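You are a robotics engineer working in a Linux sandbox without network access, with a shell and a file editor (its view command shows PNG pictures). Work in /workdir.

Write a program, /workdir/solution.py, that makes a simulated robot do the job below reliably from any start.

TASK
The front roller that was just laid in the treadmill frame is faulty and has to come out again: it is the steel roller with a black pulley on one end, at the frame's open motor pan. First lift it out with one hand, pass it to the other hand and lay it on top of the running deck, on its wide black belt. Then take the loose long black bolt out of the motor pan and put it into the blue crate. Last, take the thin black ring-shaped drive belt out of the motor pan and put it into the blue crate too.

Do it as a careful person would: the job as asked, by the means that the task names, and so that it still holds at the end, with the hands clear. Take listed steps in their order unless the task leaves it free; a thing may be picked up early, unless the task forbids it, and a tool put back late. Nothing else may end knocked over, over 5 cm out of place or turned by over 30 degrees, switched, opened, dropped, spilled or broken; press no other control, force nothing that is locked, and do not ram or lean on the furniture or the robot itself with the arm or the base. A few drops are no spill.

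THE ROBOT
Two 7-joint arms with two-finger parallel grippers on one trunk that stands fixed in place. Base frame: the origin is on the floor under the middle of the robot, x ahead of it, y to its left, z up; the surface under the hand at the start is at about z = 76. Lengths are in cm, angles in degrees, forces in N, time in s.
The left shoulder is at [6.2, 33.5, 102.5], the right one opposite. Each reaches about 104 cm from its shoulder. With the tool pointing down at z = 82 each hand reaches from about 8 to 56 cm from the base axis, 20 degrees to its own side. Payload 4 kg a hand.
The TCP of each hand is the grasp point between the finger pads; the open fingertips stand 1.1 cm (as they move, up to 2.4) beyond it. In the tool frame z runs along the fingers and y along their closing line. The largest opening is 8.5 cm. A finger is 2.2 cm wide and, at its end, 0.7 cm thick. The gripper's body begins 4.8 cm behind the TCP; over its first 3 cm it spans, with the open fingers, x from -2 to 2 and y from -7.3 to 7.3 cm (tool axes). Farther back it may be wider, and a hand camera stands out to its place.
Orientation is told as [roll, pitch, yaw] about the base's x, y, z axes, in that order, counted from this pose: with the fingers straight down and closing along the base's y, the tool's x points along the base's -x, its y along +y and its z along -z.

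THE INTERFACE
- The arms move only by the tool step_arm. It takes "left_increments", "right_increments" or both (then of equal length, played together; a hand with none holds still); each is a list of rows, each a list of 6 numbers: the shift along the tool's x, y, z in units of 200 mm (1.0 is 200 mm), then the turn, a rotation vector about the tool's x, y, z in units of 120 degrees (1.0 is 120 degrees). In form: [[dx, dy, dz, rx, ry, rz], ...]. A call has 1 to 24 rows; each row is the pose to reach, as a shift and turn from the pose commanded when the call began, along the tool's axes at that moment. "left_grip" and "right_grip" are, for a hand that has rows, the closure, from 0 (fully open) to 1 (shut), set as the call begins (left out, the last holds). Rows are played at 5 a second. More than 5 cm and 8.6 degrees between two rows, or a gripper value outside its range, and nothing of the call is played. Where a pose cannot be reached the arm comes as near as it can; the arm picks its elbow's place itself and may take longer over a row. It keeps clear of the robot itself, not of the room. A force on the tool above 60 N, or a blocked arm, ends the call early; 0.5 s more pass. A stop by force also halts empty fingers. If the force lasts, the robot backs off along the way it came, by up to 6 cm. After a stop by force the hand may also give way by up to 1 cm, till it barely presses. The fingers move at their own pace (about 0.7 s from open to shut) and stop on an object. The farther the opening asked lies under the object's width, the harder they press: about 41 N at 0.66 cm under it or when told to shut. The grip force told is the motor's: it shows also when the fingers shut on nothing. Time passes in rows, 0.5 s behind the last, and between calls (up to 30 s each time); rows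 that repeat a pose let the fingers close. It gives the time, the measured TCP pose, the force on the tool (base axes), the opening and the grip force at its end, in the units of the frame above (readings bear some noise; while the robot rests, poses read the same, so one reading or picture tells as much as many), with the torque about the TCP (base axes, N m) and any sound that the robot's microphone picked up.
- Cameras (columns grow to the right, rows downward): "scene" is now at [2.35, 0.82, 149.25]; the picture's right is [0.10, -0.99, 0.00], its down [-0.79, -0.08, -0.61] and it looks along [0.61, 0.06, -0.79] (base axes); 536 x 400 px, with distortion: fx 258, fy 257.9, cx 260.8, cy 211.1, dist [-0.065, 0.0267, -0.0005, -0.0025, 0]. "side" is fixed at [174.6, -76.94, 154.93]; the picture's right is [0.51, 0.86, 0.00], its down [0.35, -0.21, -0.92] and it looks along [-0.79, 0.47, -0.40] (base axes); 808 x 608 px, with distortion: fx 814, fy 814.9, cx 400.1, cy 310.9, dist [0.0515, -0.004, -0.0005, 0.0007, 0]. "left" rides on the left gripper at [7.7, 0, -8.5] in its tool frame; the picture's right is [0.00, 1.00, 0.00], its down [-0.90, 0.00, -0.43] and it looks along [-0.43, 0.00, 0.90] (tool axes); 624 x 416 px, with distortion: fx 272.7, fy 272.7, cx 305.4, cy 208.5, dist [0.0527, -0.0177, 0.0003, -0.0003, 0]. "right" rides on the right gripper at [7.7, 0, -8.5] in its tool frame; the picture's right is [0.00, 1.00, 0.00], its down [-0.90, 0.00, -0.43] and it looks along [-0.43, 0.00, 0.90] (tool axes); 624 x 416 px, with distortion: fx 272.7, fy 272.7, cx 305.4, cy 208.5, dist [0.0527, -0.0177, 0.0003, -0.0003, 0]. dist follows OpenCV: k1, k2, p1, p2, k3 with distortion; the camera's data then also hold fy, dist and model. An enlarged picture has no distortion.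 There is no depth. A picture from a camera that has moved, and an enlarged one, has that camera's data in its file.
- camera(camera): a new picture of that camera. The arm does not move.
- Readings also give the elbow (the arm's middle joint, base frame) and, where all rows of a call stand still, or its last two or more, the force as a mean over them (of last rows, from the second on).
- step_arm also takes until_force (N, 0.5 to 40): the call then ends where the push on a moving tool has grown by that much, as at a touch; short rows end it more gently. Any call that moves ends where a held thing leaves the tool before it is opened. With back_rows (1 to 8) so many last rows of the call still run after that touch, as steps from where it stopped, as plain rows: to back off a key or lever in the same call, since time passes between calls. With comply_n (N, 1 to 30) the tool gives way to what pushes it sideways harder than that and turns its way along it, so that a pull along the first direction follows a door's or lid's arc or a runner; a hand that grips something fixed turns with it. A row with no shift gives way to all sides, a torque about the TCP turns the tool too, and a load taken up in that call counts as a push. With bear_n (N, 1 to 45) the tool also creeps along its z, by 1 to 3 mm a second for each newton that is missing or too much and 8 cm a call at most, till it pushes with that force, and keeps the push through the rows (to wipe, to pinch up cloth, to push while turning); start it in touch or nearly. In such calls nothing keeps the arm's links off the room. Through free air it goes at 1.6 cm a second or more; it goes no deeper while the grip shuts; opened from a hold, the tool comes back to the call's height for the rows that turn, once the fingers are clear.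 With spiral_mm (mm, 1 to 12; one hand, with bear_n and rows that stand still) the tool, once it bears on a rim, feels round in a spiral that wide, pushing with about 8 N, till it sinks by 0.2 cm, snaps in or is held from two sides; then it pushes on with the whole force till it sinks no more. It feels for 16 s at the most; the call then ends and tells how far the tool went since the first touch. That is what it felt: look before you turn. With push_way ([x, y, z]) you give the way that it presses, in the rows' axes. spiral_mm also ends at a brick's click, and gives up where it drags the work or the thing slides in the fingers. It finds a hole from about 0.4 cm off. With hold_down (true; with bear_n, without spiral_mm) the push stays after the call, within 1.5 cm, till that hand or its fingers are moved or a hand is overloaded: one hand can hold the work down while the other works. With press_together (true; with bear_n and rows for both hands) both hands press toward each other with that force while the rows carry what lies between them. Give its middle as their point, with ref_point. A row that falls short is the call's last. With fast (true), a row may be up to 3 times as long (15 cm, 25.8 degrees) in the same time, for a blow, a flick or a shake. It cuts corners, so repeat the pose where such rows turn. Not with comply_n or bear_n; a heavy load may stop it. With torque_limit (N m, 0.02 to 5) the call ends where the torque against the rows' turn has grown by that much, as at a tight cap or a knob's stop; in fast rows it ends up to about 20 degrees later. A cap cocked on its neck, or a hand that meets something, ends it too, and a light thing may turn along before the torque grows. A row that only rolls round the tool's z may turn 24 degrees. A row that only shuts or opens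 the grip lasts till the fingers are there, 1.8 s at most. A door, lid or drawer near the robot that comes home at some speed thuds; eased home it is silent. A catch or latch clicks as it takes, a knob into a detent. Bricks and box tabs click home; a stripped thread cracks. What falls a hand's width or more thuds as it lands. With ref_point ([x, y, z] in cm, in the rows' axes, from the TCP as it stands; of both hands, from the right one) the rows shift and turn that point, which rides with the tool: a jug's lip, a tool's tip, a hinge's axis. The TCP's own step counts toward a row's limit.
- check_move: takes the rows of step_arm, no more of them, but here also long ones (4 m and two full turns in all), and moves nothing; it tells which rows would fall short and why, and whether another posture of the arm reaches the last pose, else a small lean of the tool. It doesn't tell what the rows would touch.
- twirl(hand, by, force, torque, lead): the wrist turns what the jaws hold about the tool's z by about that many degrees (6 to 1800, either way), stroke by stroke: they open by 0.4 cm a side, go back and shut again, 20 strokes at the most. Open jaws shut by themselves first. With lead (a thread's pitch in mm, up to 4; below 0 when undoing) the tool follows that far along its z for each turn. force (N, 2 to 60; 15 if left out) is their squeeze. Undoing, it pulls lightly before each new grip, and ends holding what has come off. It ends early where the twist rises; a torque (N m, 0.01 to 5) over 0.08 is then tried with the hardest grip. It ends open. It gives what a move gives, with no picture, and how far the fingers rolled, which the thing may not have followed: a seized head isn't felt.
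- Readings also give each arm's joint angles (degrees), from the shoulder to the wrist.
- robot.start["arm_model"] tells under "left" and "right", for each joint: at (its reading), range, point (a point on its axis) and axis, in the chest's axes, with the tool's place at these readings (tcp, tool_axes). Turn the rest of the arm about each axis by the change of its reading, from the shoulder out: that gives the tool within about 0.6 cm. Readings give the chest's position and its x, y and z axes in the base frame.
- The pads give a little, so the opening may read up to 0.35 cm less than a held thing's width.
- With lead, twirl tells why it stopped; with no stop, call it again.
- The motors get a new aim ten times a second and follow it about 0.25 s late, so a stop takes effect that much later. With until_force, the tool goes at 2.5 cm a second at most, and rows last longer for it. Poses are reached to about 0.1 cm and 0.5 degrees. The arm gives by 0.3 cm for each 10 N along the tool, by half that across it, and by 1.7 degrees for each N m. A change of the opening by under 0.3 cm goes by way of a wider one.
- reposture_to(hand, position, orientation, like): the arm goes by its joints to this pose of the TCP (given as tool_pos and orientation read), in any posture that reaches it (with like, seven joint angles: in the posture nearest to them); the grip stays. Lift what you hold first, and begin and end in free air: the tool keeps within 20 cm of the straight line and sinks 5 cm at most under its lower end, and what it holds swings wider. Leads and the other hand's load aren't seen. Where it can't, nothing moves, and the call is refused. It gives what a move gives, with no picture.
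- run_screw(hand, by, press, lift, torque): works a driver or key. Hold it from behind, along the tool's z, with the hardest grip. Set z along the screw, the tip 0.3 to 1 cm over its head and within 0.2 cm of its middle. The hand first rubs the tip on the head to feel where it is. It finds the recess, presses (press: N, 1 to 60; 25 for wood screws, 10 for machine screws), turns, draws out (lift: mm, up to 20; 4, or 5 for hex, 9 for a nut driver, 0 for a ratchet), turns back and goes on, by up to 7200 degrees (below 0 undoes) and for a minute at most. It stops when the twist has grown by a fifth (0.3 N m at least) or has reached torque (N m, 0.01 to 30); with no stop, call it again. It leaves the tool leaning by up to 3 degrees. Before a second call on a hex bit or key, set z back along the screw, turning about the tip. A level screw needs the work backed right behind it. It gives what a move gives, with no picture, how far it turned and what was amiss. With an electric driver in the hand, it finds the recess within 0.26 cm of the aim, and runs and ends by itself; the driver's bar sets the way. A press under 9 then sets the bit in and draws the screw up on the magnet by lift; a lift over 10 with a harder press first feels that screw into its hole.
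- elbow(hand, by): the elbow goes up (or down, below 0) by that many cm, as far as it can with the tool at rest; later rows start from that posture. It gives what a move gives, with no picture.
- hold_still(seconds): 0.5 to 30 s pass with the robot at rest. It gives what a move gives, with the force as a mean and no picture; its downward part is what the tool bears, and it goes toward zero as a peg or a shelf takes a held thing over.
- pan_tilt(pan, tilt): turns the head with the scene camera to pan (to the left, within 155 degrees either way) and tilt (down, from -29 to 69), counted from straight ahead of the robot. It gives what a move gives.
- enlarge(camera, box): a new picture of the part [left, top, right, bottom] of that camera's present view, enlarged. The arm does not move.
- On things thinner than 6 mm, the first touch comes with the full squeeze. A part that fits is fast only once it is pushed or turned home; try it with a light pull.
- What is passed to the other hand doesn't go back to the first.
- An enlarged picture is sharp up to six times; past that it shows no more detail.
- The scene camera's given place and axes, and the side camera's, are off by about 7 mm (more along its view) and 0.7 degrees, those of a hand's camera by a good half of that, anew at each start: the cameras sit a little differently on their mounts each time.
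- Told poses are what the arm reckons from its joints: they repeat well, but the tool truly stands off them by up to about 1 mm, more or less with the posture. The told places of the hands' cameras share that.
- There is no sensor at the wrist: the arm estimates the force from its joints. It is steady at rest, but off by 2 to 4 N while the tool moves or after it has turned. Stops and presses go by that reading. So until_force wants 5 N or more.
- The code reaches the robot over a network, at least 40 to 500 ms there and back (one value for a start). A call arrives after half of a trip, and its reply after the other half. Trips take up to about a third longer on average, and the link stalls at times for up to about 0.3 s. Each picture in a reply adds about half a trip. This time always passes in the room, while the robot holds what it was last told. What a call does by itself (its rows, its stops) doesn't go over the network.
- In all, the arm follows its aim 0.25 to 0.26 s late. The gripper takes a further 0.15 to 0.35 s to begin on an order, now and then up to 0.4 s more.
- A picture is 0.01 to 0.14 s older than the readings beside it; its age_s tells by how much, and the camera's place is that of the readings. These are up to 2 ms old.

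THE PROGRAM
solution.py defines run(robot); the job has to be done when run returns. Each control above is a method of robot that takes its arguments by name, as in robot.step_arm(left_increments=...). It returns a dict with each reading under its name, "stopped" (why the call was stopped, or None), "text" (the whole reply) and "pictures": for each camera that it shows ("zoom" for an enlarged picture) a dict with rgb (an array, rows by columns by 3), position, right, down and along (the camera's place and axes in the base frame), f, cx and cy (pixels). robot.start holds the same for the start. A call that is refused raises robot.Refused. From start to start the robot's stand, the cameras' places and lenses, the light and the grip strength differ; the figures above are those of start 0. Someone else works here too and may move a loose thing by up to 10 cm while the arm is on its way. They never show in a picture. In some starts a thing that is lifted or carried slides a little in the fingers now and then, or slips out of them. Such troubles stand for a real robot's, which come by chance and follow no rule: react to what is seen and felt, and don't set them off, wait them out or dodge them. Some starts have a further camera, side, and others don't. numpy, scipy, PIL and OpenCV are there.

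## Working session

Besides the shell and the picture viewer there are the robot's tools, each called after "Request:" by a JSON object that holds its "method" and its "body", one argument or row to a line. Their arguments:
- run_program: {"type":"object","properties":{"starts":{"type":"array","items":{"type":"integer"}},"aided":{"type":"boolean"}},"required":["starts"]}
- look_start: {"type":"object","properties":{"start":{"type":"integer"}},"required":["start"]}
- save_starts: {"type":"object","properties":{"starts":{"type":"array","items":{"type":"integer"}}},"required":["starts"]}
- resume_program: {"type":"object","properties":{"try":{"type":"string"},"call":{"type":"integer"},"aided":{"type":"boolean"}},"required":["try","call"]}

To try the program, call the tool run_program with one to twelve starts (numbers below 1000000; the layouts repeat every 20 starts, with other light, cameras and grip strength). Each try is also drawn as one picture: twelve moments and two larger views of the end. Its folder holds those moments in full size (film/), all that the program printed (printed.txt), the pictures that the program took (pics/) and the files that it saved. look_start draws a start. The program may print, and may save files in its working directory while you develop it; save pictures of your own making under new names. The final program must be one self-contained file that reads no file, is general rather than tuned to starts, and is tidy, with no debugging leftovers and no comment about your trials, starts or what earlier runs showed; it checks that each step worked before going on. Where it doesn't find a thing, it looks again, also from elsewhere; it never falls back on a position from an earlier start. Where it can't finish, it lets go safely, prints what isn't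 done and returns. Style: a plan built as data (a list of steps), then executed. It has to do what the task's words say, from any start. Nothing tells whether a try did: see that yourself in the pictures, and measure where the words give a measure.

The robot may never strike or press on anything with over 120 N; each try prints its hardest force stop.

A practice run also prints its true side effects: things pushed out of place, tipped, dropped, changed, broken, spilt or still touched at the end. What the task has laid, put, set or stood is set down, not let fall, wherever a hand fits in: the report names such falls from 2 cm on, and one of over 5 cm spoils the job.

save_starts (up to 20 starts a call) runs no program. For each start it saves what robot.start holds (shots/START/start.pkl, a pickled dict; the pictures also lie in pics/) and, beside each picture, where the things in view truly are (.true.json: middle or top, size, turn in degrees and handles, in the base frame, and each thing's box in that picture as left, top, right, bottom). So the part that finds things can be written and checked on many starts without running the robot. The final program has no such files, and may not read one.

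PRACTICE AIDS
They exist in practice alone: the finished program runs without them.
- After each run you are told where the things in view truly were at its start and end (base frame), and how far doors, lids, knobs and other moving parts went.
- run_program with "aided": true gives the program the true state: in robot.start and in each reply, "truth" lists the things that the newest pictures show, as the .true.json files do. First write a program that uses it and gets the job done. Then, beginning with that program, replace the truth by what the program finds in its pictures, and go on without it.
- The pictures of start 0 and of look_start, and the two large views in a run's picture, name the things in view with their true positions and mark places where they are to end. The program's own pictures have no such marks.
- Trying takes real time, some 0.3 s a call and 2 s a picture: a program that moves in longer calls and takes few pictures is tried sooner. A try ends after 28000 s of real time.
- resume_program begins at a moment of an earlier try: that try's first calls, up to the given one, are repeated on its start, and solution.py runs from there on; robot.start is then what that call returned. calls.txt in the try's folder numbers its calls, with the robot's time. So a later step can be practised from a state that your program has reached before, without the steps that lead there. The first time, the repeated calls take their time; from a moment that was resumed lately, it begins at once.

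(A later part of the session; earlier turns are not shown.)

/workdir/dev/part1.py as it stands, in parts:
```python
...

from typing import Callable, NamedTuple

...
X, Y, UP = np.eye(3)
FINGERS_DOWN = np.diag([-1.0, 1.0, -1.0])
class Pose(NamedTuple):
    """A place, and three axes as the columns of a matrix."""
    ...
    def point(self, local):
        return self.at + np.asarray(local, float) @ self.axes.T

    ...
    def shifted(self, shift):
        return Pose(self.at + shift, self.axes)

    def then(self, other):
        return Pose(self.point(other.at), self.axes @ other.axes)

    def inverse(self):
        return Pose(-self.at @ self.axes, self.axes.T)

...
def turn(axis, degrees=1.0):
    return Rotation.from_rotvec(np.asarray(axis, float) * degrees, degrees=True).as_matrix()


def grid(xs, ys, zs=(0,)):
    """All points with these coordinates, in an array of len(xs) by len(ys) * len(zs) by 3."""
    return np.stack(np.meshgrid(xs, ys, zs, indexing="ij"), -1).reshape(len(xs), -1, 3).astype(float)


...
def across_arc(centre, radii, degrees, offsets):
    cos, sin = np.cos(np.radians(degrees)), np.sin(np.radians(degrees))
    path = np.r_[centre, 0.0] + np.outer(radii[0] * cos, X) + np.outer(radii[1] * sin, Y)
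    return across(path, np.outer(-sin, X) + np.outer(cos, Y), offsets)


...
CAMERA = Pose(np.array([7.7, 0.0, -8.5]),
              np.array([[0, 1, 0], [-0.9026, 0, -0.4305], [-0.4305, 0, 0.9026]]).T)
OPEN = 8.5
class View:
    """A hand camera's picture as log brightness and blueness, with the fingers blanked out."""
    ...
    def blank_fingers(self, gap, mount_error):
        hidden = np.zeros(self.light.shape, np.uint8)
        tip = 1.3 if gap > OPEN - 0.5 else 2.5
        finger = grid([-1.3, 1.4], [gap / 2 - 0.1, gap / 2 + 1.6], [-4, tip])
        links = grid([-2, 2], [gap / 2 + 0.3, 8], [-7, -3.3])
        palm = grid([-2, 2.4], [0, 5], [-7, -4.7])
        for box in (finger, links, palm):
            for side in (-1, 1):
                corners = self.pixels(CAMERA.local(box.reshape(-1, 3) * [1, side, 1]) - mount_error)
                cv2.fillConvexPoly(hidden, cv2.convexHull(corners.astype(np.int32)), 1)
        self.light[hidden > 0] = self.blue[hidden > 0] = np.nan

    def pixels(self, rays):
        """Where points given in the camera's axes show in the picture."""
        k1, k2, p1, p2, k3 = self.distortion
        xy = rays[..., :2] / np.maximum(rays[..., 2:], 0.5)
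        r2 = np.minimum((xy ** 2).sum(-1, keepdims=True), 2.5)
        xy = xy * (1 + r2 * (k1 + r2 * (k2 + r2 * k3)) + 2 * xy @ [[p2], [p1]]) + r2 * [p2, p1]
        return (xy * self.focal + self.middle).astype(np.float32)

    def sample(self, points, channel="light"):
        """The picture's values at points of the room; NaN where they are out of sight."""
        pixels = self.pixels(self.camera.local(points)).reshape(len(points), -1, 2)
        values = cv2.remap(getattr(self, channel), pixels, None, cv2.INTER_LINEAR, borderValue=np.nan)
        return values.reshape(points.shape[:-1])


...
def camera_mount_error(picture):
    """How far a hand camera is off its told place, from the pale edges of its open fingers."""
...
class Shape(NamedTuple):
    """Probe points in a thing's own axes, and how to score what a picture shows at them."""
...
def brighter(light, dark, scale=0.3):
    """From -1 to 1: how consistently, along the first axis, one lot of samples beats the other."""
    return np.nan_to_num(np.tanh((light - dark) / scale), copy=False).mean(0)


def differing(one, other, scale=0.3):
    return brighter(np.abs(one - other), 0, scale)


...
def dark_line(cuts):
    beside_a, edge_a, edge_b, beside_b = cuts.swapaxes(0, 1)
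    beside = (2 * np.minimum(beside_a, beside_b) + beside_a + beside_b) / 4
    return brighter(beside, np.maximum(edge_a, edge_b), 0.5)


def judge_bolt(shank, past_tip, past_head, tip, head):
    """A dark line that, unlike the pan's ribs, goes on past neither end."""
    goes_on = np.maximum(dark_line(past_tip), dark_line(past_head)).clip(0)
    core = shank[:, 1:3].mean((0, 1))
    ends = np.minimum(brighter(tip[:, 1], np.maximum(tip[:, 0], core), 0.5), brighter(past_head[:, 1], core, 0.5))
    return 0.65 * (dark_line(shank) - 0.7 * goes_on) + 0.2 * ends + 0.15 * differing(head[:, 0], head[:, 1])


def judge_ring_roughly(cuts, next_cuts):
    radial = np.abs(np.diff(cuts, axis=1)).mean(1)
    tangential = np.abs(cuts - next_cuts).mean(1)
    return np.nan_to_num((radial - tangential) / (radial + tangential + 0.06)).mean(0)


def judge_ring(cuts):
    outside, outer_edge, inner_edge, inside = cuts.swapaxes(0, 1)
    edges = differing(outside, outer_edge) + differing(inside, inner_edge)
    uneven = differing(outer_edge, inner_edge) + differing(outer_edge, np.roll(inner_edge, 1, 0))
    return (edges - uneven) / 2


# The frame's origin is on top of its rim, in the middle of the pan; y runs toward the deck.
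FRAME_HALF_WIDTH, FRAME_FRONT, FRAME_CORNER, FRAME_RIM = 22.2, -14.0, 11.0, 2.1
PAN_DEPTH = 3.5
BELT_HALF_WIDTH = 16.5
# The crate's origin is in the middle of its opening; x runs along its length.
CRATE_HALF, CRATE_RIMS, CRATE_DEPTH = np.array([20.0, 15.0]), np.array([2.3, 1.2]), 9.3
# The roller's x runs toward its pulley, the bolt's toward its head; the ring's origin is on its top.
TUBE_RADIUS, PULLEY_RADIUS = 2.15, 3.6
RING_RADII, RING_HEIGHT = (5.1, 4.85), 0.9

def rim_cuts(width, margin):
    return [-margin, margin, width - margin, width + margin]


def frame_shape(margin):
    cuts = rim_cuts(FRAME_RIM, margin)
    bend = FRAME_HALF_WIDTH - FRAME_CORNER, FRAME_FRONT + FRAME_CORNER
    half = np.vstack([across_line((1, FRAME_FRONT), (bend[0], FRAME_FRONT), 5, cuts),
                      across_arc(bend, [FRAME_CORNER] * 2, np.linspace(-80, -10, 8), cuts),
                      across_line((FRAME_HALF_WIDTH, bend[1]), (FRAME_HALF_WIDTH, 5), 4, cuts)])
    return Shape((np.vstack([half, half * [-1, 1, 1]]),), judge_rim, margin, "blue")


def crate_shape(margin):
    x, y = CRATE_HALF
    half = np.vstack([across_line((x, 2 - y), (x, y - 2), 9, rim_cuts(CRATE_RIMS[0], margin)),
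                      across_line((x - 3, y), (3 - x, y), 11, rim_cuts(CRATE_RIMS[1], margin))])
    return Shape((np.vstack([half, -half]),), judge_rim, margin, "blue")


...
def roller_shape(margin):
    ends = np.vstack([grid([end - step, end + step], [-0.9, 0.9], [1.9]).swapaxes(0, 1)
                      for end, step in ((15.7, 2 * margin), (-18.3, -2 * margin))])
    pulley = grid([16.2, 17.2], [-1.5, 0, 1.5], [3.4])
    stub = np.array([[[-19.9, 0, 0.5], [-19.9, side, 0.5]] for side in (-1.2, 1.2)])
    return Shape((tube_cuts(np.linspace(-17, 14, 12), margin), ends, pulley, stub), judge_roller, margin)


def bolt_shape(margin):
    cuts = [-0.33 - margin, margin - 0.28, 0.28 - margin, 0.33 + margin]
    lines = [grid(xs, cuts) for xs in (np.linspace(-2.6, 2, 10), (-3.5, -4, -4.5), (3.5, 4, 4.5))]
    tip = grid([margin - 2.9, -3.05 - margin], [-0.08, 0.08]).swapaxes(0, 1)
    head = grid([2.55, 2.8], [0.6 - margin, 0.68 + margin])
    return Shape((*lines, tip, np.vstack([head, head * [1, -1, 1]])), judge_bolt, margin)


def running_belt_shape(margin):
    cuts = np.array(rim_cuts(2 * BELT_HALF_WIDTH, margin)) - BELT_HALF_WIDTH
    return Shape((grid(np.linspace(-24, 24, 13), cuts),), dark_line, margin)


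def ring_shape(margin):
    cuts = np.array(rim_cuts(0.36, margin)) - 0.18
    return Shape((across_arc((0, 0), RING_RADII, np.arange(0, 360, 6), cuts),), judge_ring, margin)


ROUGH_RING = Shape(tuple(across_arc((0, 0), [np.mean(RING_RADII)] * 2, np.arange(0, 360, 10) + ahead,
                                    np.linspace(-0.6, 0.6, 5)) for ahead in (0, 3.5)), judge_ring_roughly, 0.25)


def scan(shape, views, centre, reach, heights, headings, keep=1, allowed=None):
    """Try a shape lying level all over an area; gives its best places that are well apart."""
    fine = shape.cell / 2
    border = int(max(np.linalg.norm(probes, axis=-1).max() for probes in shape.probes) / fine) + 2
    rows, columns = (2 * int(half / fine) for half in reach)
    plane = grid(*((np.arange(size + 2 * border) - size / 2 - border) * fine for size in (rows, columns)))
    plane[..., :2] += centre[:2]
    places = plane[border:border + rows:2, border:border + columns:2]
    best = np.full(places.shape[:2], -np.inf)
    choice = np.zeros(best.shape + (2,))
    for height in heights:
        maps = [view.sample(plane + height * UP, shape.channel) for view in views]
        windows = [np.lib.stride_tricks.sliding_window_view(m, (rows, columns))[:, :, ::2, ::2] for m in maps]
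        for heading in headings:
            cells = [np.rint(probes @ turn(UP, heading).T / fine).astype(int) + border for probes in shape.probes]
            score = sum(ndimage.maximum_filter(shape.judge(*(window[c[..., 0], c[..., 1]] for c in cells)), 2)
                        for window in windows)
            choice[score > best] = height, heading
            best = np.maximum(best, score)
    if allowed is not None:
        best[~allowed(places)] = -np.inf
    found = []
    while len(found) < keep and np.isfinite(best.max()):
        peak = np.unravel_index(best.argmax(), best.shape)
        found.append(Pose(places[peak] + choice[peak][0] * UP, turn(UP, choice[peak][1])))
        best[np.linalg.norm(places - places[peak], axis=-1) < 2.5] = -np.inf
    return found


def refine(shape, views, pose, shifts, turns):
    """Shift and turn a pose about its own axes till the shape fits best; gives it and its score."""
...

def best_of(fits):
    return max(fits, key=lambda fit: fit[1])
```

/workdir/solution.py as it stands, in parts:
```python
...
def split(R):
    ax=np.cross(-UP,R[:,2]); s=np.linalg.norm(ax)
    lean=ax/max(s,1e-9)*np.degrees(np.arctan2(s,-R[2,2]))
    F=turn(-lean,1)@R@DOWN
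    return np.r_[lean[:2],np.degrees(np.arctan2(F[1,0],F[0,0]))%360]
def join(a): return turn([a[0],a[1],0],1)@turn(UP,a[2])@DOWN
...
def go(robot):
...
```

```bash
cd /workdir/dev; python3 - <<'EOF'
s=open('part1.py').read()
# ring: one judge only
old=s[s.index('def judge_ring_roughly'):s.index("# The frame's origin")]
s=s.replace(old,'''def judge_ring(cuts, next_cuts):
    """Whatever lies behind it, the picture changes across the ring more than along it."""
    radial = np.abs(np.diff(cuts, axis=1)).mean(1)
    tangential = np.abs(cuts - next_cuts).mean(1)
    return np.nan_to_num((radial - tangential) / (radial + tangential + 0.06)).mean(0)


''')
old=s[s.index('def ring_shape'):s.index('def scan(')]
s=s.replace(old,'''def ring_shape(margin):
    angles, cuts = np.arange(0, 360, 32 * margin), np.linspace(-2.4, 2.4, 5) * margin
    probes = tuple(across_arc((0, 0), RING_RADII, angles + ahead, cuts) for ahead in (0, 14 * margin))
    return Shape(probes, judge_ring, margin)


''')
old=s[s.index('def judge_bolt'):s.index('def judge_ring')]
s=s.replace(old,'''def judge_bolt(shank, past_tip, past_head, tip, head):
    """A dark line that, unlike the pan's ribs, has a head and goes on past neither end."""
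    core = shank[:, 1:3].mean((0, 1))
    stops = np.minimum(brighter(past_tip.min(1), core, 0.5), brighter(past_head.min(1), core, 0.5))
    tip_edge = brighter(tip[:, 1], np.maximum(tip[:, 0], core), 0.5)
    head_edges = np.minimum(differing(head[:, 0], head[:, 1]), differing(head[:, 2], head[:, 3]))
    return 0.5 * dark_line(shank) + 0.25 * stops + 0.1 * tip_edge + 0.15 * head_edges


''')
old=s[s.index('def bolt_shape'):s.index('def ring_shape')]
s=s.replace(old,'''def bolt_shape(margin):
    shank = grid(np.linspace(-2.6, 2, 10), line_cuts(0.3, margin))
    past_ends = [grid(end * np.array([3.5, 3.9, 4.3]), np.linspace(-0.5, 0.5, 5)) for end in (-1, 1)]
    tip = grid([margin - 2.9, -3.05 - margin], [-0.08, 0.08]).swapaxes(0, 1)
    head = grid([2.5, 2.7, 2.9], line_cuts(0.64, margin))
    return Shape((shank, *past_ends, tip, head), judge_bolt, margin)


def running_belt_shape(margin):
    return Shape((grid(np.linspace(-24, 24, 13), line_cuts(BELT_HALF_WIDTH, margin)),), dark_line, margin)


''')
s=s.replace('''def frame_shape(margin):''','''def line_cuts(half_width, margin):
    return np.array(rim_cuts(2 * half_width, margin)) - half_width


def frame_shape(margin):''')
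s=s.replace('''        hidden = np.zeros(self.light.shape, np.uint8)
        tip = 1.3''','''        tip = 1.3''')
old=s[s.index("                corners = self.pixels(CAMERA"):s.index("    def pixels(self")]
s=s.replace(old,'''                self.blank(CAMERA.local(box.reshape(-1, 3) * [1, side, 1]) - mount_error)

    def blank(self, rays):
        """Leave out what lies behind the hull of points given in the camera's axes."""
        hidden = np.zeros(self.light.shape, np.uint8)
        cv2.fillConvexPoly(hidden, cv2.convexHull(self.pixels(rays).astype(np.int32)), 1)
        self.light[hidden > 0] = self.blue[hidden > 0] = np.nan

''')
s=s.replace("PAN_DEPTH = 3.5\nBELT_HALF_WIDTH = 16.5\n","PAN_DEPTH, DECK_MIDDLE, BELT_HALF_WIDTH = 3.2, (8.0, 58.0, 2.65), 16.5\n")
s=s.replace("; the ring's origin is on its top.",".").replace("RING_RADII, RING_HEIGHT = (5.1, 4.85), 0.9","RING_RADII = (5.1, 4.85)")
s=s.replace('''def best_of(fits):
    return max(fits, key=lambda fit: fit[1])
''','''def best_first(fits):
    return sorted(fits, key=lambda fit: -fit[1])


def both_ways(pose, offset):
    """A long thing's pose, and the same turned end for end about a point on its axis."""
    return pose, pose.then(Pose(2 * offset * X, turn(UP, 180)))


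def fit_roller(views, guess):
    rough, _ = refine(roller_shape(0.5), views, guess, [1, 0.5, 1.5], [0, 4, 2])
    return refine(roller_shape(0.2), views, rough, [0.4, 0.3, 0.5], [0, 2, 1])


def fit_bolt(views, guess):
    rough = [refine(bolt_shape(0.2), views, pose, [0.4, 0.25, 0.5], [0, 8, 4]) for pose in both_ways(guess, -0.35)]
    return best_first(refine(bolt_shape(0.12), views, pose, [0.15, 0.1, 0.3], [0, 4, 2]) for pose, _ in rough)[0]


def fit_ring(views, guess):
    rough, _ = refine(ring_shape(0.25), views, guess, [0.4, 0.4, 0.7], [6, 6, 60])
    return refine(ring_shape(0.15), views, rough, [0.15, 0.15, 0.3], [3, 3, 40])


def fit_crate(views, guess):
    rough, _ = refine(crate_shape(0.5), views, guess, [1, 1, 0.7], [0, 0, 3])
    return refine(crate_shape(0.3), views, rough, [0.3, 0.3, 0.5], [0, 0, 1])


def outside_frame(frame, points):
    """How far points lie outside the frame's rim as seen from above; below zero in the pan."""
    local = frame.local(points)
    past_bend = np.stack([np.abs(local[..., 0]) - FRAME_HALF_WIDTH, FRAME_FRONT - local[..., 1]], -1) + FRAME_CORNER
    return np.linalg.norm(past_bend.clip(0), axis=-1) + np.minimum(past_bend.max(-1), 0) - FRAME_CORNER


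def inside_crate(crate, points):
    """How far points lie inside the crate's walls as seen from above."""
    return (CRATE_HALF - CRATE_RIMS - np.abs(crate.local(points)[..., :2])).min(-1)
''')
s+='''

# ---------------------------------------------------------------------------------- arms

class Trouble(Exception):
    """A step did not work out."""


SHOULDERS = {"left": np.array([6.2, 33.5, 102.5]), "right": np.array([6.2, -33.5, 102.5])}
WRIST, WRIST_REACH = (0, 0, -31), 70.0
EASY_POSTURE = [0, 15, 0, 75, 0, 65, 0]
FINGERTIP = 2.35
MOST_ROWS = 24


def facing(heading, slant=0.0):
    """Tool axes with the camera's side toward a heading, the fingers slanted that way from straight down."""
    return turn(UP, heading) @ turn(Y, -slant) @ np.diag([1.0, -1.0, -1.0])


def lean_toward(direction):
    """The rotation vector that takes straight down to a direction."""
    axis = np.cross(-UP, direction)
    length = np.linalg.norm(axis)
    return axis / max(length, 1e-9) * np.degrees(np.arctan2(length, -direction[2]))


def coordinates(tool):
    """Place, lean and heading; blending these never winds the wrist through its stop."""
    lean = lean_toward(tool.axes[:, 2])
    return np.r_[tool.at, lean[:2], Pose(tool.at, turn(-lean) @ tool.axes).heading]


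def overreach(hand, tool):
    return np.maximum(np.linalg.norm(tool.point(WRIST) - SHOULDERS[hand], axis=-1) - WRIST_REACH, 0)


def vantage(hand, target, offset):
    """A tool pose in reach whose camera looks at a target from about that offset, past the fingertips."""
    camera = target + offset
    for _ in range(30):
        axes = turn(lean_toward(target - camera)) @ facing(0, 14)
        tool = Pose(camera - axes @ CAMERA.at, axes)
        if not overreach(hand, tool):
            break
        camera = camera + (SHOULDERS[hand] - camera) * [0.02, 0.02, 0]
    return tool


class Arms:
    """The robot's controls in terms of tool poses, with its newest readings."""

    def __init__(self, robot):
        self.robot, self.readings = robot, robot.start
        self.lenses = {hand: View(robot.start["pictures"][hand]) for hand in SHOULDERS}
        self.mount_errors = {}

    def pose(self, hand):
        turned = Rotation.from_euler("xyz", self.readings[f"{hand}_orientation"], degrees=True).as_matrix()
        return Pose(np.array(self.readings[f"{hand}_tool_pos"], float), turned @ FINGERS_DOWN)

    def gap(self, hand):
        return self.readings[f"{hand}_finger_gap"]

    def wait(self, seconds):
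        self.readings = self.robot.hold_still(seconds=seconds)

    def reposture(self, hand, goal):
        angles = Rotation.from_matrix(goal.axes @ FINGERS_DOWN).as_euler("xyz", degrees=True)
        self.readings = self.robot.reposture_to(hand=hand, position=goal.at.tolist(),
                                                orientation=angles.tolist(), like=EASY_POSTURE)

    def play(self, hand, goal, pace, gap=None, **options):
        """Go smoothly toward a pose at some cm a row; gives why the arm stopped early, if it did."""
        start = coordinates(self.pose(hand))
        way = coordinates(goal) - start
        count = int(max(np.linalg.norm(way[:3]), np.linalg.norm(way[3:]) / 1.5) / pace) + 1
        share = np.linspace(0, 1, count + 1)
        path = [Pose(c[:3], turn([c[3], c[4], 0]) @ facing(c[5]))
                for c in start + np.outer(share ** 2 * (3 - 2 * share), way)]
        if gap is not None:
            options[f"{hand}_grip"] = float(np.clip(1 - gap / OPEN, 0, 1))
        for first in range(0, count, MOST_ROWS):
            steps = [path[first].inverse().then(pose) for pose in path[first + 1:first + 1 + MOST_ROWS]]
            options[f"{hand}_increments"] = [
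                np.r_[step.at / 20, Rotation.from_matrix(step.axes).as_rotvec(degrees=True) / 120].tolist()
                for step in steps]
            self.readings = self.robot.step_arm(**options)
            if self.readings["stopped"]:
                break
        return self.readings["stopped"]

    def move(self, hand, goal, pace=3.0, gap=None, tolerance=1.5):
        stopped = self.play(hand, goal, pace, gap)
        if stopped or np.linalg.norm(self.pose(hand).at - goal.at) > tolerance:
            raise Trouble(f"the {hand} hand fell short of its aim: {stopped or 'not reached'}")

    def feel(self, hand, goal, pace=0.3, force=7):
        """Go toward a pose till something resists; gives how far short of it the tool is, or 0."""
        stopped = self.play(hand, goal, pace, until_force=force)
        return np.linalg.norm(self.pose(hand).at - goal.at) if stopped else 0.0

    def set_gap(self, hand, gap):
        self.play(hand, self.pose(hand), 1.0, gap)

    def calibrate(self, hand):
        self.mount_errors[hand] = camera_mount_error(self.robot.camera(camera=hand)["pictures"][hand])

    def look(self, hand, target=None, reach=None):
        """A picture from a hand's camera, enlarged to a reach in x and y around a target if one is given."""
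        if reach is None:
            picture = self.robot.camera(camera=hand)["pictures"][hand]
        else:
            lens = self.lenses[hand]
            corners = target + grid([-reach[0], reach[0]], [-reach[1], reach[1]]).reshape(-1, 3)
            pixels = lens.pixels(self.pose(hand).then(CAMERA).local(corners)).clip(0, lens.light.shape[::-1])
            box = np.r_[pixels.min(0), pixels.max(0)].astype(int).tolist()
            picture = self.robot.enlarge(camera=hand, box=box)["pictures"]["zoom"]
        return View(picture, self.mount_errors[hand], self.gap(hand))


# ---------------------------------------------------------------------------------- the job's state

class Thing(NamedTuple):
    """Something to move; the small parts also tell how to find them and where to pinch them."""

    name: str
    held_gaps: tuple
    shape: Callable = None
    fit: Callable = None
    good_fit: float = 0.0
    headings: range = range(1)
    outline: np.ndarray = None
    pinches: tuple = ()


RING_OUTLINE = across_arc((0, 0), RING_RADII, np.arange(0, 360, 10), [0])[:, 0]
ROLLER = Thing("roller", (3.6, 4.7))
BOLT = Thing("bolt", (0.2, 1.5), bolt_shape, fit_bolt, 0.62, range(0, 360, 8), np.outer([-3, 3], X),
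             tuple(Pose(x * X, np.eye(3)) for x in np.linspace(-1.5, 0.9, 7)))
RING = Thing("drive belt", (0.2, 1.5), ring_shape, fit_ring, 0.38, range(0, 180, 60), RING_OUTLINE,
             tuple(Pose(point, turn(UP, 90 + 10 * k)) for k, point in enumerate(RING_OUTLINE)))


class Job:
    """What the robot knows so far."""

    def __init__(self, robot):
        self.arms = Arms(robot)
        self.frame = self.belt = self.crate = None
        self.grasps = {}
        self.last_seen = {}
        self.stowed = {}
        self.tried_pinches = []
        self.setbacks = 0

    def holds(self, hand):
        if hand not in self.grasps:
            return False
        narrowest, widest = self.grasps[hand][0].held_gaps
        return narrowest < self.arms.gap(hand) < widest

    def check_hold(self, hand):
        if not self.holds(hand):
            raise Trouble(f"the {hand} fingers hold nothing, their gap is {self.arms.gap(hand)} cm")

    def note_grasp(self, hand, thing, pose):
        """Remember the tool's pose in the axes of the thing that it holds."""
        self.grasps[hand] = thing, pose.inverse().then(self.arms.pose(hand))

    def held_pose(self, hand):
        return self.arms.pose(hand).then(self.grasps[hand][1].inverse())

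    def tool_for(self, hand, pose):
        """The tool pose that gives the held thing this pose."""
        return pose.then(self.grasps[hand][1])

    def grip(self, hand, thing, pose):
        self.arms.set_gap(hand, 0)
        self.note_grasp(hand, thing, pose)
        self.check_hold(hand)

    def let_go(self, hand):
        if hand in self.grasps:
            self.last_seen[self.grasps[hand][0].name] = self.held_pose(hand)
            del self.grasps[hand]
        self.arms.set_gap(hand, self.arms.gap(hand) + 2)

    def at_height(self, pose, height):
        """A pose moved straight up or down to a height over the frame's rim."""
        return pose.shifted((self.frame.at[2] + height - pose.at[2]) * UP)

    def rise(self, hand, height):
        tool = self.arms.pose(hand)
        if self.frame is not None and tool.at[2] < self.frame.at[2] + height:
            self.arms.move(hand, self.at_height(tool, height), pace=1.5, tolerance=4)

    def views(self, hand, target, height, offsets, reach=None):
        """Pictures of a target from a height over the frame, at these level offsets from it."""
        views = []
        for offset in offsets:
            tool = vantage(hand, target, np.r_[offset[:2], self.frame.at[2] + height - target[2]])
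            self.arms.move(hand, tool, gap=None if hand in self.grasps else OPEN, tolerance=6)
            views.append(self.arms.look(hand, target, reach))
        return views

    def around(self, radius, count=3):
        """Level offsets all round; they turn after each setback, so that a new look is from elsewhere."""
        return [radius * turn(UP, 90 + 47 * self.setbacks + 360 * k / count) @ X for k in range(count)]


# ---------------------------------------------------------------------------------- looking round

BENCH_VIEW = np.array([-4.0, 0.0, 46.0])


def ahead_of(hand):
    """A point at working height in the middle of a hand's reach."""
    return SHOULDERS[hand] * [1, 0.85, 1] + [55, 0, -12]


def get_ready(job, hand):
    job.arms.reposture(hand, vantage(hand, ahead_of(hand), BENCH_VIEW))
    job.arms.set_gap(hand, OPEN)
    job.arms.calibrate(hand)


def stand_clear(job, hand):
    job.rise(hand, 15)
    job.arms.move(hand, vantage(hand, ahead_of(hand), BENCH_VIEW), gap=OPEN, tolerance=6)


def find_frame(job):
    for shift in ((0, 0, 0), (0, 22, 0), (0, -22, 0), (-15, 0, 0), (15, 0, 0)):
        target, views = ahead_of("right") + shift, []
        for offset in job.around(8, 2):
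            job.arms.move("right", vantage("right", target, BENCH_VIEW + offset), tolerance=6)
            views.append(job.arms.look("right"))
        guess = scan(frame_shape(0.8), views, target, (22, 28), target[2] + np.arange(-6, 9, 3), range(-24, 25, 6))[0]
        rough, _ = refine(frame_shape(0.6), views, guess, [1, 1, 2], [0, 0, 3])
        frame, fit = refine(frame_shape(0.3), views, rough, [0.5, 0.5, 1], [0, 0, 1])
        if fit > 0.3:
            job.frame = frame
            return
    raise Trouble("the treadmill's motor pan is not to be seen")


def find_running_belt(job):
    middle = job.frame.point(DECK_MIDDLE)
    views = job.views("left", middle, 46, [offset - 6 * X for offset in job.around(5, 1)])
    headings = job.frame.heading + np.arange(70, 111, 3)
    guess = scan(running_belt_shape(1.5), views, middle, (22, 1), [middle[2]], headings)[0]
    job.belt, fit = refine(running_belt_shape(1.5), views, guess, [0, 1, 0], [0, 0, 2])
    if fit < 0.35:
        raise Trouble("the running belt is not to be seen")


def blank_frame(job, view):
    points = job.frame.point(grid(np.arange(-24, 25), np.arange(-16, 25)).reshape(-1, 3))
    view.blank(view.camera.local(points[outside_frame(job.frame, points) < 1.2]))
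    return view


def find_crate(job):
    job.rise("right", 8)
    places = [job.frame.point([x, FRAME_FRONT - out, -4]) for x, out in ((-3, 12), (-3, 28), (-18, 12), (14, 12))]
    for place in places:
        views = [blank_frame(job, view) for view in job.views("right", place, 38, job.around(7, 2))]
        heights = job.frame.at[2] + np.array([-5.2, -3.6])
        guesses = scan(crate_shape(0.6), views, place, (20, 20), heights, range(-90, 90, 5), keep=3)
        crate, fit = best_first(fit_crate(views, guess) for guess in guesses)[0]
        if fit > 0.22:
            job.crate = crate
            return
    raise Trouble("the blue crate is not to be seen")


# ---------------------------------------------------------------------------------- the roller

# Each hand slants along the tube toward the roller's centre of mass, so that the roller's weight
# braces it against the palm and even a weak grip cannot let it swing. Both fit on it at once.
ROLLER_GRASPS = {"right": Pose(-1.6 * X, facing(0, 46)), "left": Pose(4.2 * X, facing(180, 46))}
HANDS_APART = 5.8
CARRY_HEIGHT = 6.5
RESTING_PITCH = -2.3


def find_roller(job, hand):
    places = [job.frame.at, job.belt.point([-30, 0, 0])] if hand == "right" else [job.belt.point([-10, 0, 0])]
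    if ROLLER.name in job.last_seen:
        places.insert(0, job.at_height(job.last_seen[ROLLER.name], 3).at)
    for place in places:
        views = job.views(hand, place, 38, job.around(9))
        heights = job.frame.at[2] + np.array([0, 2.5, 5])
        guesses = scan(roller_shape(0.6), views, place, (13, 16), heights, range(0, 360, 4), keep=2)
        roller, fit = best_first(fit_roller(views, pose) for guess in guesses for pose in both_ways(guess, -1.3))[0]
        if fit > 0.4:
            job.last_seen[ROLLER.name] = roller
            return roller
    raise Trouble("the roller is not to be seen")


def lies_on_belt(job, roller):
    ends = job.belt.local(roller.point(np.outer([-19, 18], X)))
    return bool(np.all(np.abs(ends - [0, 0, 3]) < [48, BELT_HALF_WIDTH - 1.5, 3]))


def spot_over_belt(job, hands, alongs):
    """A pose for the roller along the running belt, as near to its middle as these hands reach."""
    spots = [job.belt.then(Pose(at, np.eye(3))) for at in grid(alongs, np.arange(-10, 11), [CARRY_HEIGHT]).reshape(-1, 3)]

    def cost(spot):
        along, aside, _ = job.belt.local(spot.at)
        stretch = sum(overreach(hand, spot.then(ROLLER_GRASPS[hand]).shifted(4 * UP)) for hand in hands)
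        return 0.02 * along ** 2 + 0.3 * aside ** 2 + 20 * stretch

    return min(spots, key=cost)


def lift_roller(job, hand):
    if job.holds(hand):
        return
    arms = job.arms
    roller = find_roller(job, hand)
    if hand == "left" and lies_on_belt(job, roller):
        return
    grasp = roller.then(ROLLER_GRASPS[hand])
    arms.move(hand, grasp.shifted(6.5 * UP), gap=5.8)
    if refine(roller_shape(0.3), [arms.look(hand)], roller, [0.1] * 3, [0.2] * 3)[1] < 0.0:
        raise Trouble("the roller is no longer where it was seen")
    if arms.feel(hand, grasp.shifted(1.5 * UP), pace=0.5):
        raise Trouble("the fingers met something on their way round the roller")
    arms.set_gap(hand, 4.8)
    if arms.feel(hand, grasp.shifted(-1.5 * UP), pace=0.25) > 2.7:
        raise Trouble("the hand does not come down on the roller")
    job.grip(hand, ROLLER, roller.shifted(arms.pose(hand).at - grasp.at))
    lifted = job.at_height(job.held_pose(hand), DECK_MIDDLE[2] + CARRY_HEIGHT)
    stuck = arms.feel(hand, job.tool_for(hand, lifted), pace=0.6, force=35)
    job.check_hold(hand)
    if stuck:
        raise Trouble("the roller does not come free")


def offer_roller(job):
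    """The right hand brings the roller low over the running belt, and the left hand grips it too."""
    arms = job.arms
    spot = spot_over_belt(job, ROLLER_GRASPS, np.arange(-34, -10))
    arms.move("right", job.tool_for("right", spot), pace=2)
    arms.move("left", spot.then(ROLLER_GRASPS["left"].shifted([7, 0, 8])), gap=OPEN, tolerance=4)
    roller = job.held_pose("right")
    views = [arms.look(hand) for hand in ROLLER_GRASPS]
    refine(roller_shape(0.3), views, roller, [1, 0.2, 0.4], [0, 3, 1])
    grasp = roller.then(ROLLER_GRASPS["left"].shifted(0.2 * UP))
    arms.move("left", grasp.shifted(roller.axes @ [1.5, 0, 5]), pace=1, gap=7)
    if arms.feel("left", grasp, pace=0.4, force=6) > 1:
        raise Trouble("the left hand met something on its way round the roller")
    job.grip("left", ROLLER, roller)


def release_roller(job):
    """The right hand lets go and backs away from the left."""
    job.let_go("right")
    tool = job.arms.pose("right")
    job.arms.move("right", tool.shifted(4 * UP - 8 * tool.axes[:, 2]), pace=1.5, tolerance=4)
    stand_clear(job, "right")


def set_roller_down(job, hand, pose):
    """Lower the roller till the surface under it bears its weight, and let go."""
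    touched = job.arms.feel(hand, job.tool_for(hand, pose), force=13)
    job.check_hold(hand)
    if not touched:
        raise Trouble("nothing took the roller's weight")
    job.let_go(hand)
    job.rise(hand, 15)


def lay_roller(job):
    if "left" in job.grasps:
        job.check_hold("left")
        spot = spot_over_belt(job, ["left"], np.arange(-22, 1)).then(Pose(np.zeros(3), turn(Y, RESTING_PITCH)))
        job.arms.move("left", job.tool_for("left", spot), pace=1.5)
        set_roller_down(job, "left", spot.shifted(-CARRY_HEIGHT * UP))


def check_roller(job):
    roller = find_roller(job, "left")
    stand_clear(job, "left")
    if not lies_on_belt(job, roller):
        raise Trouble("the roller does not lie on the running belt")


# ---------------------------------------------------------------------------------- bolt and drive belt

PINCH_GAP = 2.6
HAND_OUTLINE = np.vstack([grid([-3, 3], [-7.3, 7.3]), grid([-5.5, 11], [-3, 3])]).reshape(-1, 3)


def sightings(part, views, place, reach, keep):
    """Where a part may lie on or a little over the floor around a place, the likeliest first."""
    heights = place[2] + np.array([0.5, 1.7])
    guesses = scan(part.shape(0.25), views, place, reach, heights, part.headings, keep)
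    return best_first(part.fit(views, guess) for guess in guesses)


def lies_in_crate(job, pose):
    return pose.at[2] < job.crate.at[2] - 3 and inside_crate(job.crate, pose.at) > 0


def find_part(job, part):
    """Search the pan, then the crate, and look closely at what may be the part; gives it and the close views."""
    areas = [(job.frame.point([0, -1, -PAN_DEPTH]), (19, 11)), (job.crate.point([0, 0, -CRATE_DEPTH]), (19, 15))]
    close_reach = [np.abs(part.outline).max() + 3] * 2
    for place, reach in areas:
        views = job.views("right", place, 30, job.around(8), reach)
        for guess, rough_fit in sightings(part, views, place, reach, keep=4)[:2 + job.setbacks]:
            if rough_fit > 0.6 * part.good_fit:
                close = job.views("right", guess.at, 21, job.around(7), close_reach)
                pose, fit = part.fit(close, guess)
                if fit > part.good_fit:
                    return pose, close
    raise Trouble(f"the {part.name} is not to be seen")


def choose_pinch(job, part, pose, views):
    """The upright tool pose on a part where the fingers have the most room beside it."""
    footprint = grid(np.linspace(-1.4, 1.4, 20), np.linspace(0.8, PINCH_GAP / 2 + 1.1, 12))

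    def cost(tool):
        patches = [tool.point(footprint * [1, side, 1]) for side in (-1, 1)]
        edges = [np.hypot(*np.gradient(view.sample(patch))) for view in views for patch in patches]
        clutter = np.nan_to_num(np.minimum(edges, 0.3), nan=0.08).mean()
        at_wall = max(outside_frame(job.frame, np.array(patches)).max() + 5.5, 0)
        tried = sum(np.linalg.norm(tool.at - place) < 0.25 * np.abs(part.outline).max() for place in job.tried_pinches)
        return (25 * clutter + at_wall + tried + overreach("right", tool.shifted(8 * UP)) + (tool.heading / 130) ** 4
                + 0.2 * np.linalg.norm(tool.at - pose.at) - 0.4 * tool.at[2])

    pinches = [pose.then(pinch) for pinch in part.pinches]
    return min((Pose(pinch.at, facing(pinch.heading + flip)) for pinch in pinches for flip in (0, 180)), key=cost)


def take_part(job, part):
    if job.holds("right"):
        return
    arms = job.arms
    pose, views = find_part(job, part)
    job.last_seen[part.name] = pose
    if lies_in_crate(job, pose):
        return
    pinch = choose_pinch(job, part, pose, views)
    arms.move("right", job.at_height(pinch, 7), gap=PINCH_GAP)
    if refine(part.shape(0.2), [arms.look("right")], pose, [0.1] * 3, [0.5] * 3)[1] < 0.0:
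        raise Trouble(f"the {part.name} is no longer where it was seen")
    job.tried_pinches.append(pinch.at)
    if arms.feel("right", pinch.shifted((FINGERTIP - 1.2) * UP)):
        arms.move("right", arms.pose("right").shifted(0.3 * UP))
    job.grip("right", part, pose)
    if arms.feel("right", arms.pose("right").shifted(1.5 * UP), force=15):
        job.let_go("right")
        raise Trouble(f"the {part.name} does not come up with the fingers")
    job.rise("right", 6)
    job.check_hold("right")


def spot_in_crate(job, part):
    """The upright tool pose on the crate's floor that keeps hand and part best clear of walls and frame."""
    held = job.grasps["right"][1].inverse()
    outline = np.vstack([HAND_OUTLINE, held.point(part.outline)])
    places = job.crate.point(grid(np.arange(-15, 16), np.arange(-12, 12.1, 0.5), [FINGERTIP - CRATE_DEPTH]))
    places = places.reshape(-1, 3)
    options = []
    for heading in range(-120, 121, 10):
        tools = Pose(places, facing(heading))
        points = places[:, None] + outline @ tools.axes.T
        room = np.minimum(inside_crate(job.crate, points), outside_frame(job.frame, points) - 1.5).min(1)
        merit = room - overreach("right", job.at_height(Pose(places[0], tools.axes), 6).shifted(places - places[0]))
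        for other in job.stowed.values():
            merit -= 0.2 * np.maximum(11 - np.linalg.norm(tools.point(held.at) - other.at, axis=1), 0)
        merit -= 0.01 * np.linalg.norm(places - job.crate.at, axis=1) + 0.002 * abs(heading)
        options.append((Pose(places[merit.argmax()], tools.axes), merit.max()))
    return best_first(options)[0][0]


def stow_part(job, part):
    if "right" not in job.grasps:
        return
    arms = job.arms
    spot = spot_in_crate(job, part)
    arms.move("right", job.at_height(spot, 6), pace=2.5)
    view = blank_frame(job, arms.look("right"))
    refine(crate_shape(0.4), [view], job.crate, [0.2] * 3, [0, 0, 0.3])
    if arms.feel("right", spot.shifted(2 * UP), pace=1):
        raise Trouble(f"the way down into the crate with the {part.name} was cut short")
    arms.feel("right", spot.shifted(-2.5 * UP))
    arms.move("right", arms.pose("right").shifted(0.3 * UP))
    job.let_go("right")
    job.rise("right", 8)


def check_part(job, part):
    place = np.r_[job.last_seen[part.name].at[:2], job.crate.at[2] - CRATE_DEPTH]
    views = job.views("right", place, 21, job.around(4, 2), (11, 11))
    pose, fit = sightings(part, views, place, (7, 7), keep=2)[0]
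    if fit < 0.8 * part.good_fit or not lies_in_crate(job, pose):
        raise Trouble(f"the {part.name} is not to be seen where it was set down")
    job.stowed[part.name] = pose


# ---------------------------------------------------------------------------------- the plan

class Step(NamedTuple):
    """One step of the plan; if it fails, work goes on from that many steps back."""

    aim: str
    action: Callable
    arguments: tuple = ()
    back: int = 0


def make_plan():
    plan = [
        Step("get the left arm ready", get_ready, ("left",)),
        Step("get the right arm ready", get_ready, ("right",)),
        Step("find the motor pan", find_frame),
        Step("find the running belt", find_running_belt),
        Step("lift the roller out with the right hand", lift_roller, ("right",)),
        Step("pass the roller to the left hand", offer_roller, back=1),
        Step("take the right hand off the roller", release_roller),
        Step("have the roller in the left hand", lift_roller, ("left",)),
        Step("lay the roller on the running belt", lay_roller, back=1),
        Step("see the roller on the running belt", check_roller, back=2),
    ]
    for part in (BOLT, RING):
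        plan += [
            Step(f"find the crate for the {part.name}", find_crate),
            Step(f"take the {part.name} out of the motor pan", take_part, (part,)),
            Step(f"set the {part.name} down in the crate", stow_part, (part,), back=2),
            Step(f"see the {part.name} in the crate", check_part, (part,), back=3),
        ]
    return plan + [Step("take the hands clear", stand_clear, ("right",))]


def recover(job):
    """After a setback, free and raise each hand that holds nothing."""
    job.setbacks += 1
    job.arms.wait(1)
    for hand in SHOULDERS:
        if not job.holds(hand):
            job.let_go(hand)
            job.rise(hand, 15)


def give_up(job):
    """Set down whatever is still held, right where it is, and raise the hands."""
    for hand in SHOULDERS:
        if job.holds(hand) and len(job.grasps) == 1:
            job.arms.feel(hand, job.at_height(job.arms.pose(hand), -16), pace=0.5, force=12)
        job.let_go(hand)
        job.rise(hand, 20)


MOST_FAILURES = 6


def run(robot):
    job, plan = Job(robot), make_plan()
    failures = [0] * len(plan)
    index = 0
    while index < len(plan) and max(failures) < MOST_FAILURES:
        step = plan[index]
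        try:
            step.action(job, *step.arguments)
            index += 1
        except (Trouble, robot.Refused) as trouble:
            print(f"Could not {step.aim}: {trouble}")
            failures[index] += 1
            index -= step.back
            with suppress(Trouble, robot.Refused):
                recover(job)
    if index == len(plan):
        print("Done: the roller lies on the running belt; the bolt and the drive belt are in the crate.")
        return
    with suppress(Trouble, robot.Refused):
        give_up(job)
    print("Not done: " + "; ".join(step.aim for step in plan[index:]) + ".")
'''
s=s.replace("from typing import","from contextlib import suppress\nfrom typing import")
open('main.py','w').write(s)
EOF
cat > wrap.py <<'EOF'


# ---- dev wrapper
import sys,pickle,time,traceback,builtins
_run=run
def _e(p): return Rotation.from_matrix(p.axes).as_euler('xyz',degrees=True).round(1)
class _Proxy:
    def __init__(s,r,log): s._r=r; s._log=log; s.n=0; s.c=0; s.last=r.start; s.T={}; s.told={}; s.step=''; s.upd(r.start)
    def upd(s,r):
        for t in r.get('truth') or []:
            s.T[t['name']]=t
            if t['name'] in ('front roller','drive belt','roller bolt','blue parts crate'):
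                k=(t['centre'],t['yaw'],t.get('tilt'),t.get('foot_top_z'))
                if s.told.get(t['name'])!=k: s.told[t['name']]=k; s._log('      TRUE',t['name'],*k)
    def __getattr__(s,name):
        f=getattr(s._r,name)
        if name in('start','Refused'): return f
        def g(**kw):
            r=f(**kw); s.c+=1
            if name in('camera','enlarge'):
                pic=dict(list(r['pictures'].values())[0]); s.n+=1; s._log(f'  #{s.c} pic {s.n}',kw,pic['rgb'].shape); s.upd(r)
                pic['png']=cv2.imencode('.png',pic.pop('rgb'))[1]
                pickle.dump(dict(pic=pic,cam=kw['camera'],truth=dict(s.T),mount=_J[0].arms.mount_errors.get(kw['camera']),last={k:v for k,v in s.last.items() if k not in('pictures','truth')}),open(f'{s.n:03d}_{s.step}.pkl','wb'))
            else:
                s.last=L=r
                hs=[h for h in SHOULDERS if h+'_increments' in kw or kw.get('hand')==h or h in _J[0].grasps]
                for h in hs: s._log(f'  #{s.c}',L['t'],h[0],L[h+'_tool_pos'],L[h+'_orientation'],'F',L[h+'_contact_force'],'T',L[h+'_wrist_torque'],'gap',L[h+'_finger_gap'],L[h+'_grasp_force'],'q',[int(v) for v in L[h+'_joint angles']])
                extra=[l for l in L['text'].split('\n') if not l.startswith(('left_','right_','t:','chest','head','left joints','right joints'))]
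                if extra: s._log('    TEXT',extra)
            return r
        return g
_J=[None]
def run(robot):
    np.set_printoptions(suppress=True,precision=2,linewidth=200)
    out=open('log.txt','w'); log=lambda *a: builtins.print(*a,file=out,flush=True)
    P=_Proxy(robot,log); G=globals()
    G['print']=lambda *a:(builtins.print(*a),log('!!',*a))
    r0=refine
    def r1(shape,views,pose,sh,tu):
        p,f=r0(shape,views,pose,sh,tu); log('    fit',shape.judge.__name__[6:],shape.cell,len(views),p.at,_e(p),'d',pose.local(p.at),round(float(f),2)); return p,f
    G['refine']=r1
    m0=make_plan
    def wrap(st):
        def a(job,*args):
            _J[0]=job; P.step=st.action.__name__+''.join('-'+getattr(x,'name',x).split()[-1] for x in args); log('STEP',st.aim,round(time.process_time(),1)); st.action(job,*args)
        return st._replace(action=a)
    G['make_plan']=lambda:[wrap(s) for s in m0()]
    if 'hook' in G: hook(P,log)
    try: _run(P)
    except Exception: print(traceback.format_exc())
    builtins.print('t',P.last['t'],'pics',P.n,'cpu',round(time.process_time()))
EOF
cat main.py wrap.py > ../solution.py; python3 -c "import main"
```

```text
(no output)
```

Request:
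{"method": "run_program", "body": {
  "starts": [4],
  "aided": true
}}

```text
start 4: the program ran to its end; ended at 259 s after 117 calls; force stops 0; side effects: none; picture: runs/008_start4/film.png
truly, at the start (base frame, cm): front roller middle [63.4, -27.7, 90.9], turned -92.0 degrees; running deck middle [73.3, 30.0, 91.2], turned -85.0 degrees; roller bolt middle [53.5, -35.1, 87.3], turned 0.0 degrees; blue parts crate middle [54.8, -52.2, 80.9], turned -90.0 degrees; drive belt middle [63.3, -36.0, 88.5], turned -90.0 degrees; treadmill base frame middle [62.2, 18.5, 87.9], turned -90.0 degrees; motor pan screw middle [45.6, -29.8, 88.0], turned -90.0 degrees; motor pan screw middle [45.4, -24.5, 88.0], turned -90.0 degrees; treadmill plug middle [49.0, -2.1, 79.4], turned -145.0 degrees; red mains switch middle [55.9, -44.9, 88.7], turned to -12.0 degrees (shut -12.0, open 12.0); near transport wheel middle [38.3, -25.5, 85.3], turned to 0.0 degrees (shut 0.0, open 360.0); loose motor cable middle [52.7, -24.4, 87.7]; black hex key middle [53.2, -1.2, 76.2], turned 28.0 degrees; black hex key middle [49.7, 4.9, 76.2], turned -112.0 degrees; black hex key middle [53.3, 7.6, 76.2], turned -96.0 degrees; black hex key middle [54.3, 10.6, 76.2], turned 82.0 degrees
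truly, at the end (base frame, cm): front roller middle [72.8, 19.0, 95.2], turned 2.0 degrees; running deck middle [73.3, 30.0, 91.2], turned -85.0 degrees; roller bolt middle [47.4, -55.3, 76.9], turned -89.0 degrees; blue parts crate middle [54.8, -52.2, 80.9], turned -90.0 degrees; drive belt middle [59.6, -58.8, 76.8], turned -35.0 degrees; motor pan screw middle [45.6, -29.8, 88.0], turned -90.0 degrees; loose motor cable middle [52.7, -24.4, 87.7]; motor pan screw middle [45.4, -24.5, 88.0], turned -90.0 degrees; running belt middle [70.0, 30.1, 91.1], its own corners [[49.1, 78.4, 91.6], [61.1, -20.3, 89.4], [92.9, -17.9, 89.3], [81.1, 82.5, 91.8]], 100% lying open; red mains switch middle [55.9, -44.9, 88.7], turned to -12.0 degrees (shut -12.0, open 12.0); treadmill base frame middle [62.2, 18.5, 87.9], turned -90.0 degrees; near transport wheel middle [38.3, -25.5, 85.3], turned to 0.0 degrees (shut 0.0, open 360.0)
truly, parts that move: red mains switch turns from -12 (shut) to 12 (open) degrees: -12 at the start, -12 to -12 on the way, -12 at the end; near transport wheel turns from 0 (shut) to 360 (open) degrees: 0 at the start, 0 to 0 on the way, 0 at the end; blue cordless driver bit turns from 0 (shut) to 360 (open) degrees: -0 at the start, -0 to -0 on the way, -0 at the end; far transport wheel turns from 0 (shut) to 360 (open) degrees: 0 at the start, 0 to 0 on the way, 0 at the end; green cordless driver bit turns from 0 (shut) to 360 (open) degrees: -0 at the start, -0 to -0 on the way, -0 at the end; green cordless driver direction switch slides from -4 (shut) to 4 (open) mm: 4 at the start, 4 to 4 on the way, 4 at the end
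Done: the roller lies on the running belt; the bolt and the drive belt are in the crate.
t 259.1 pics 38 cpu 37
```

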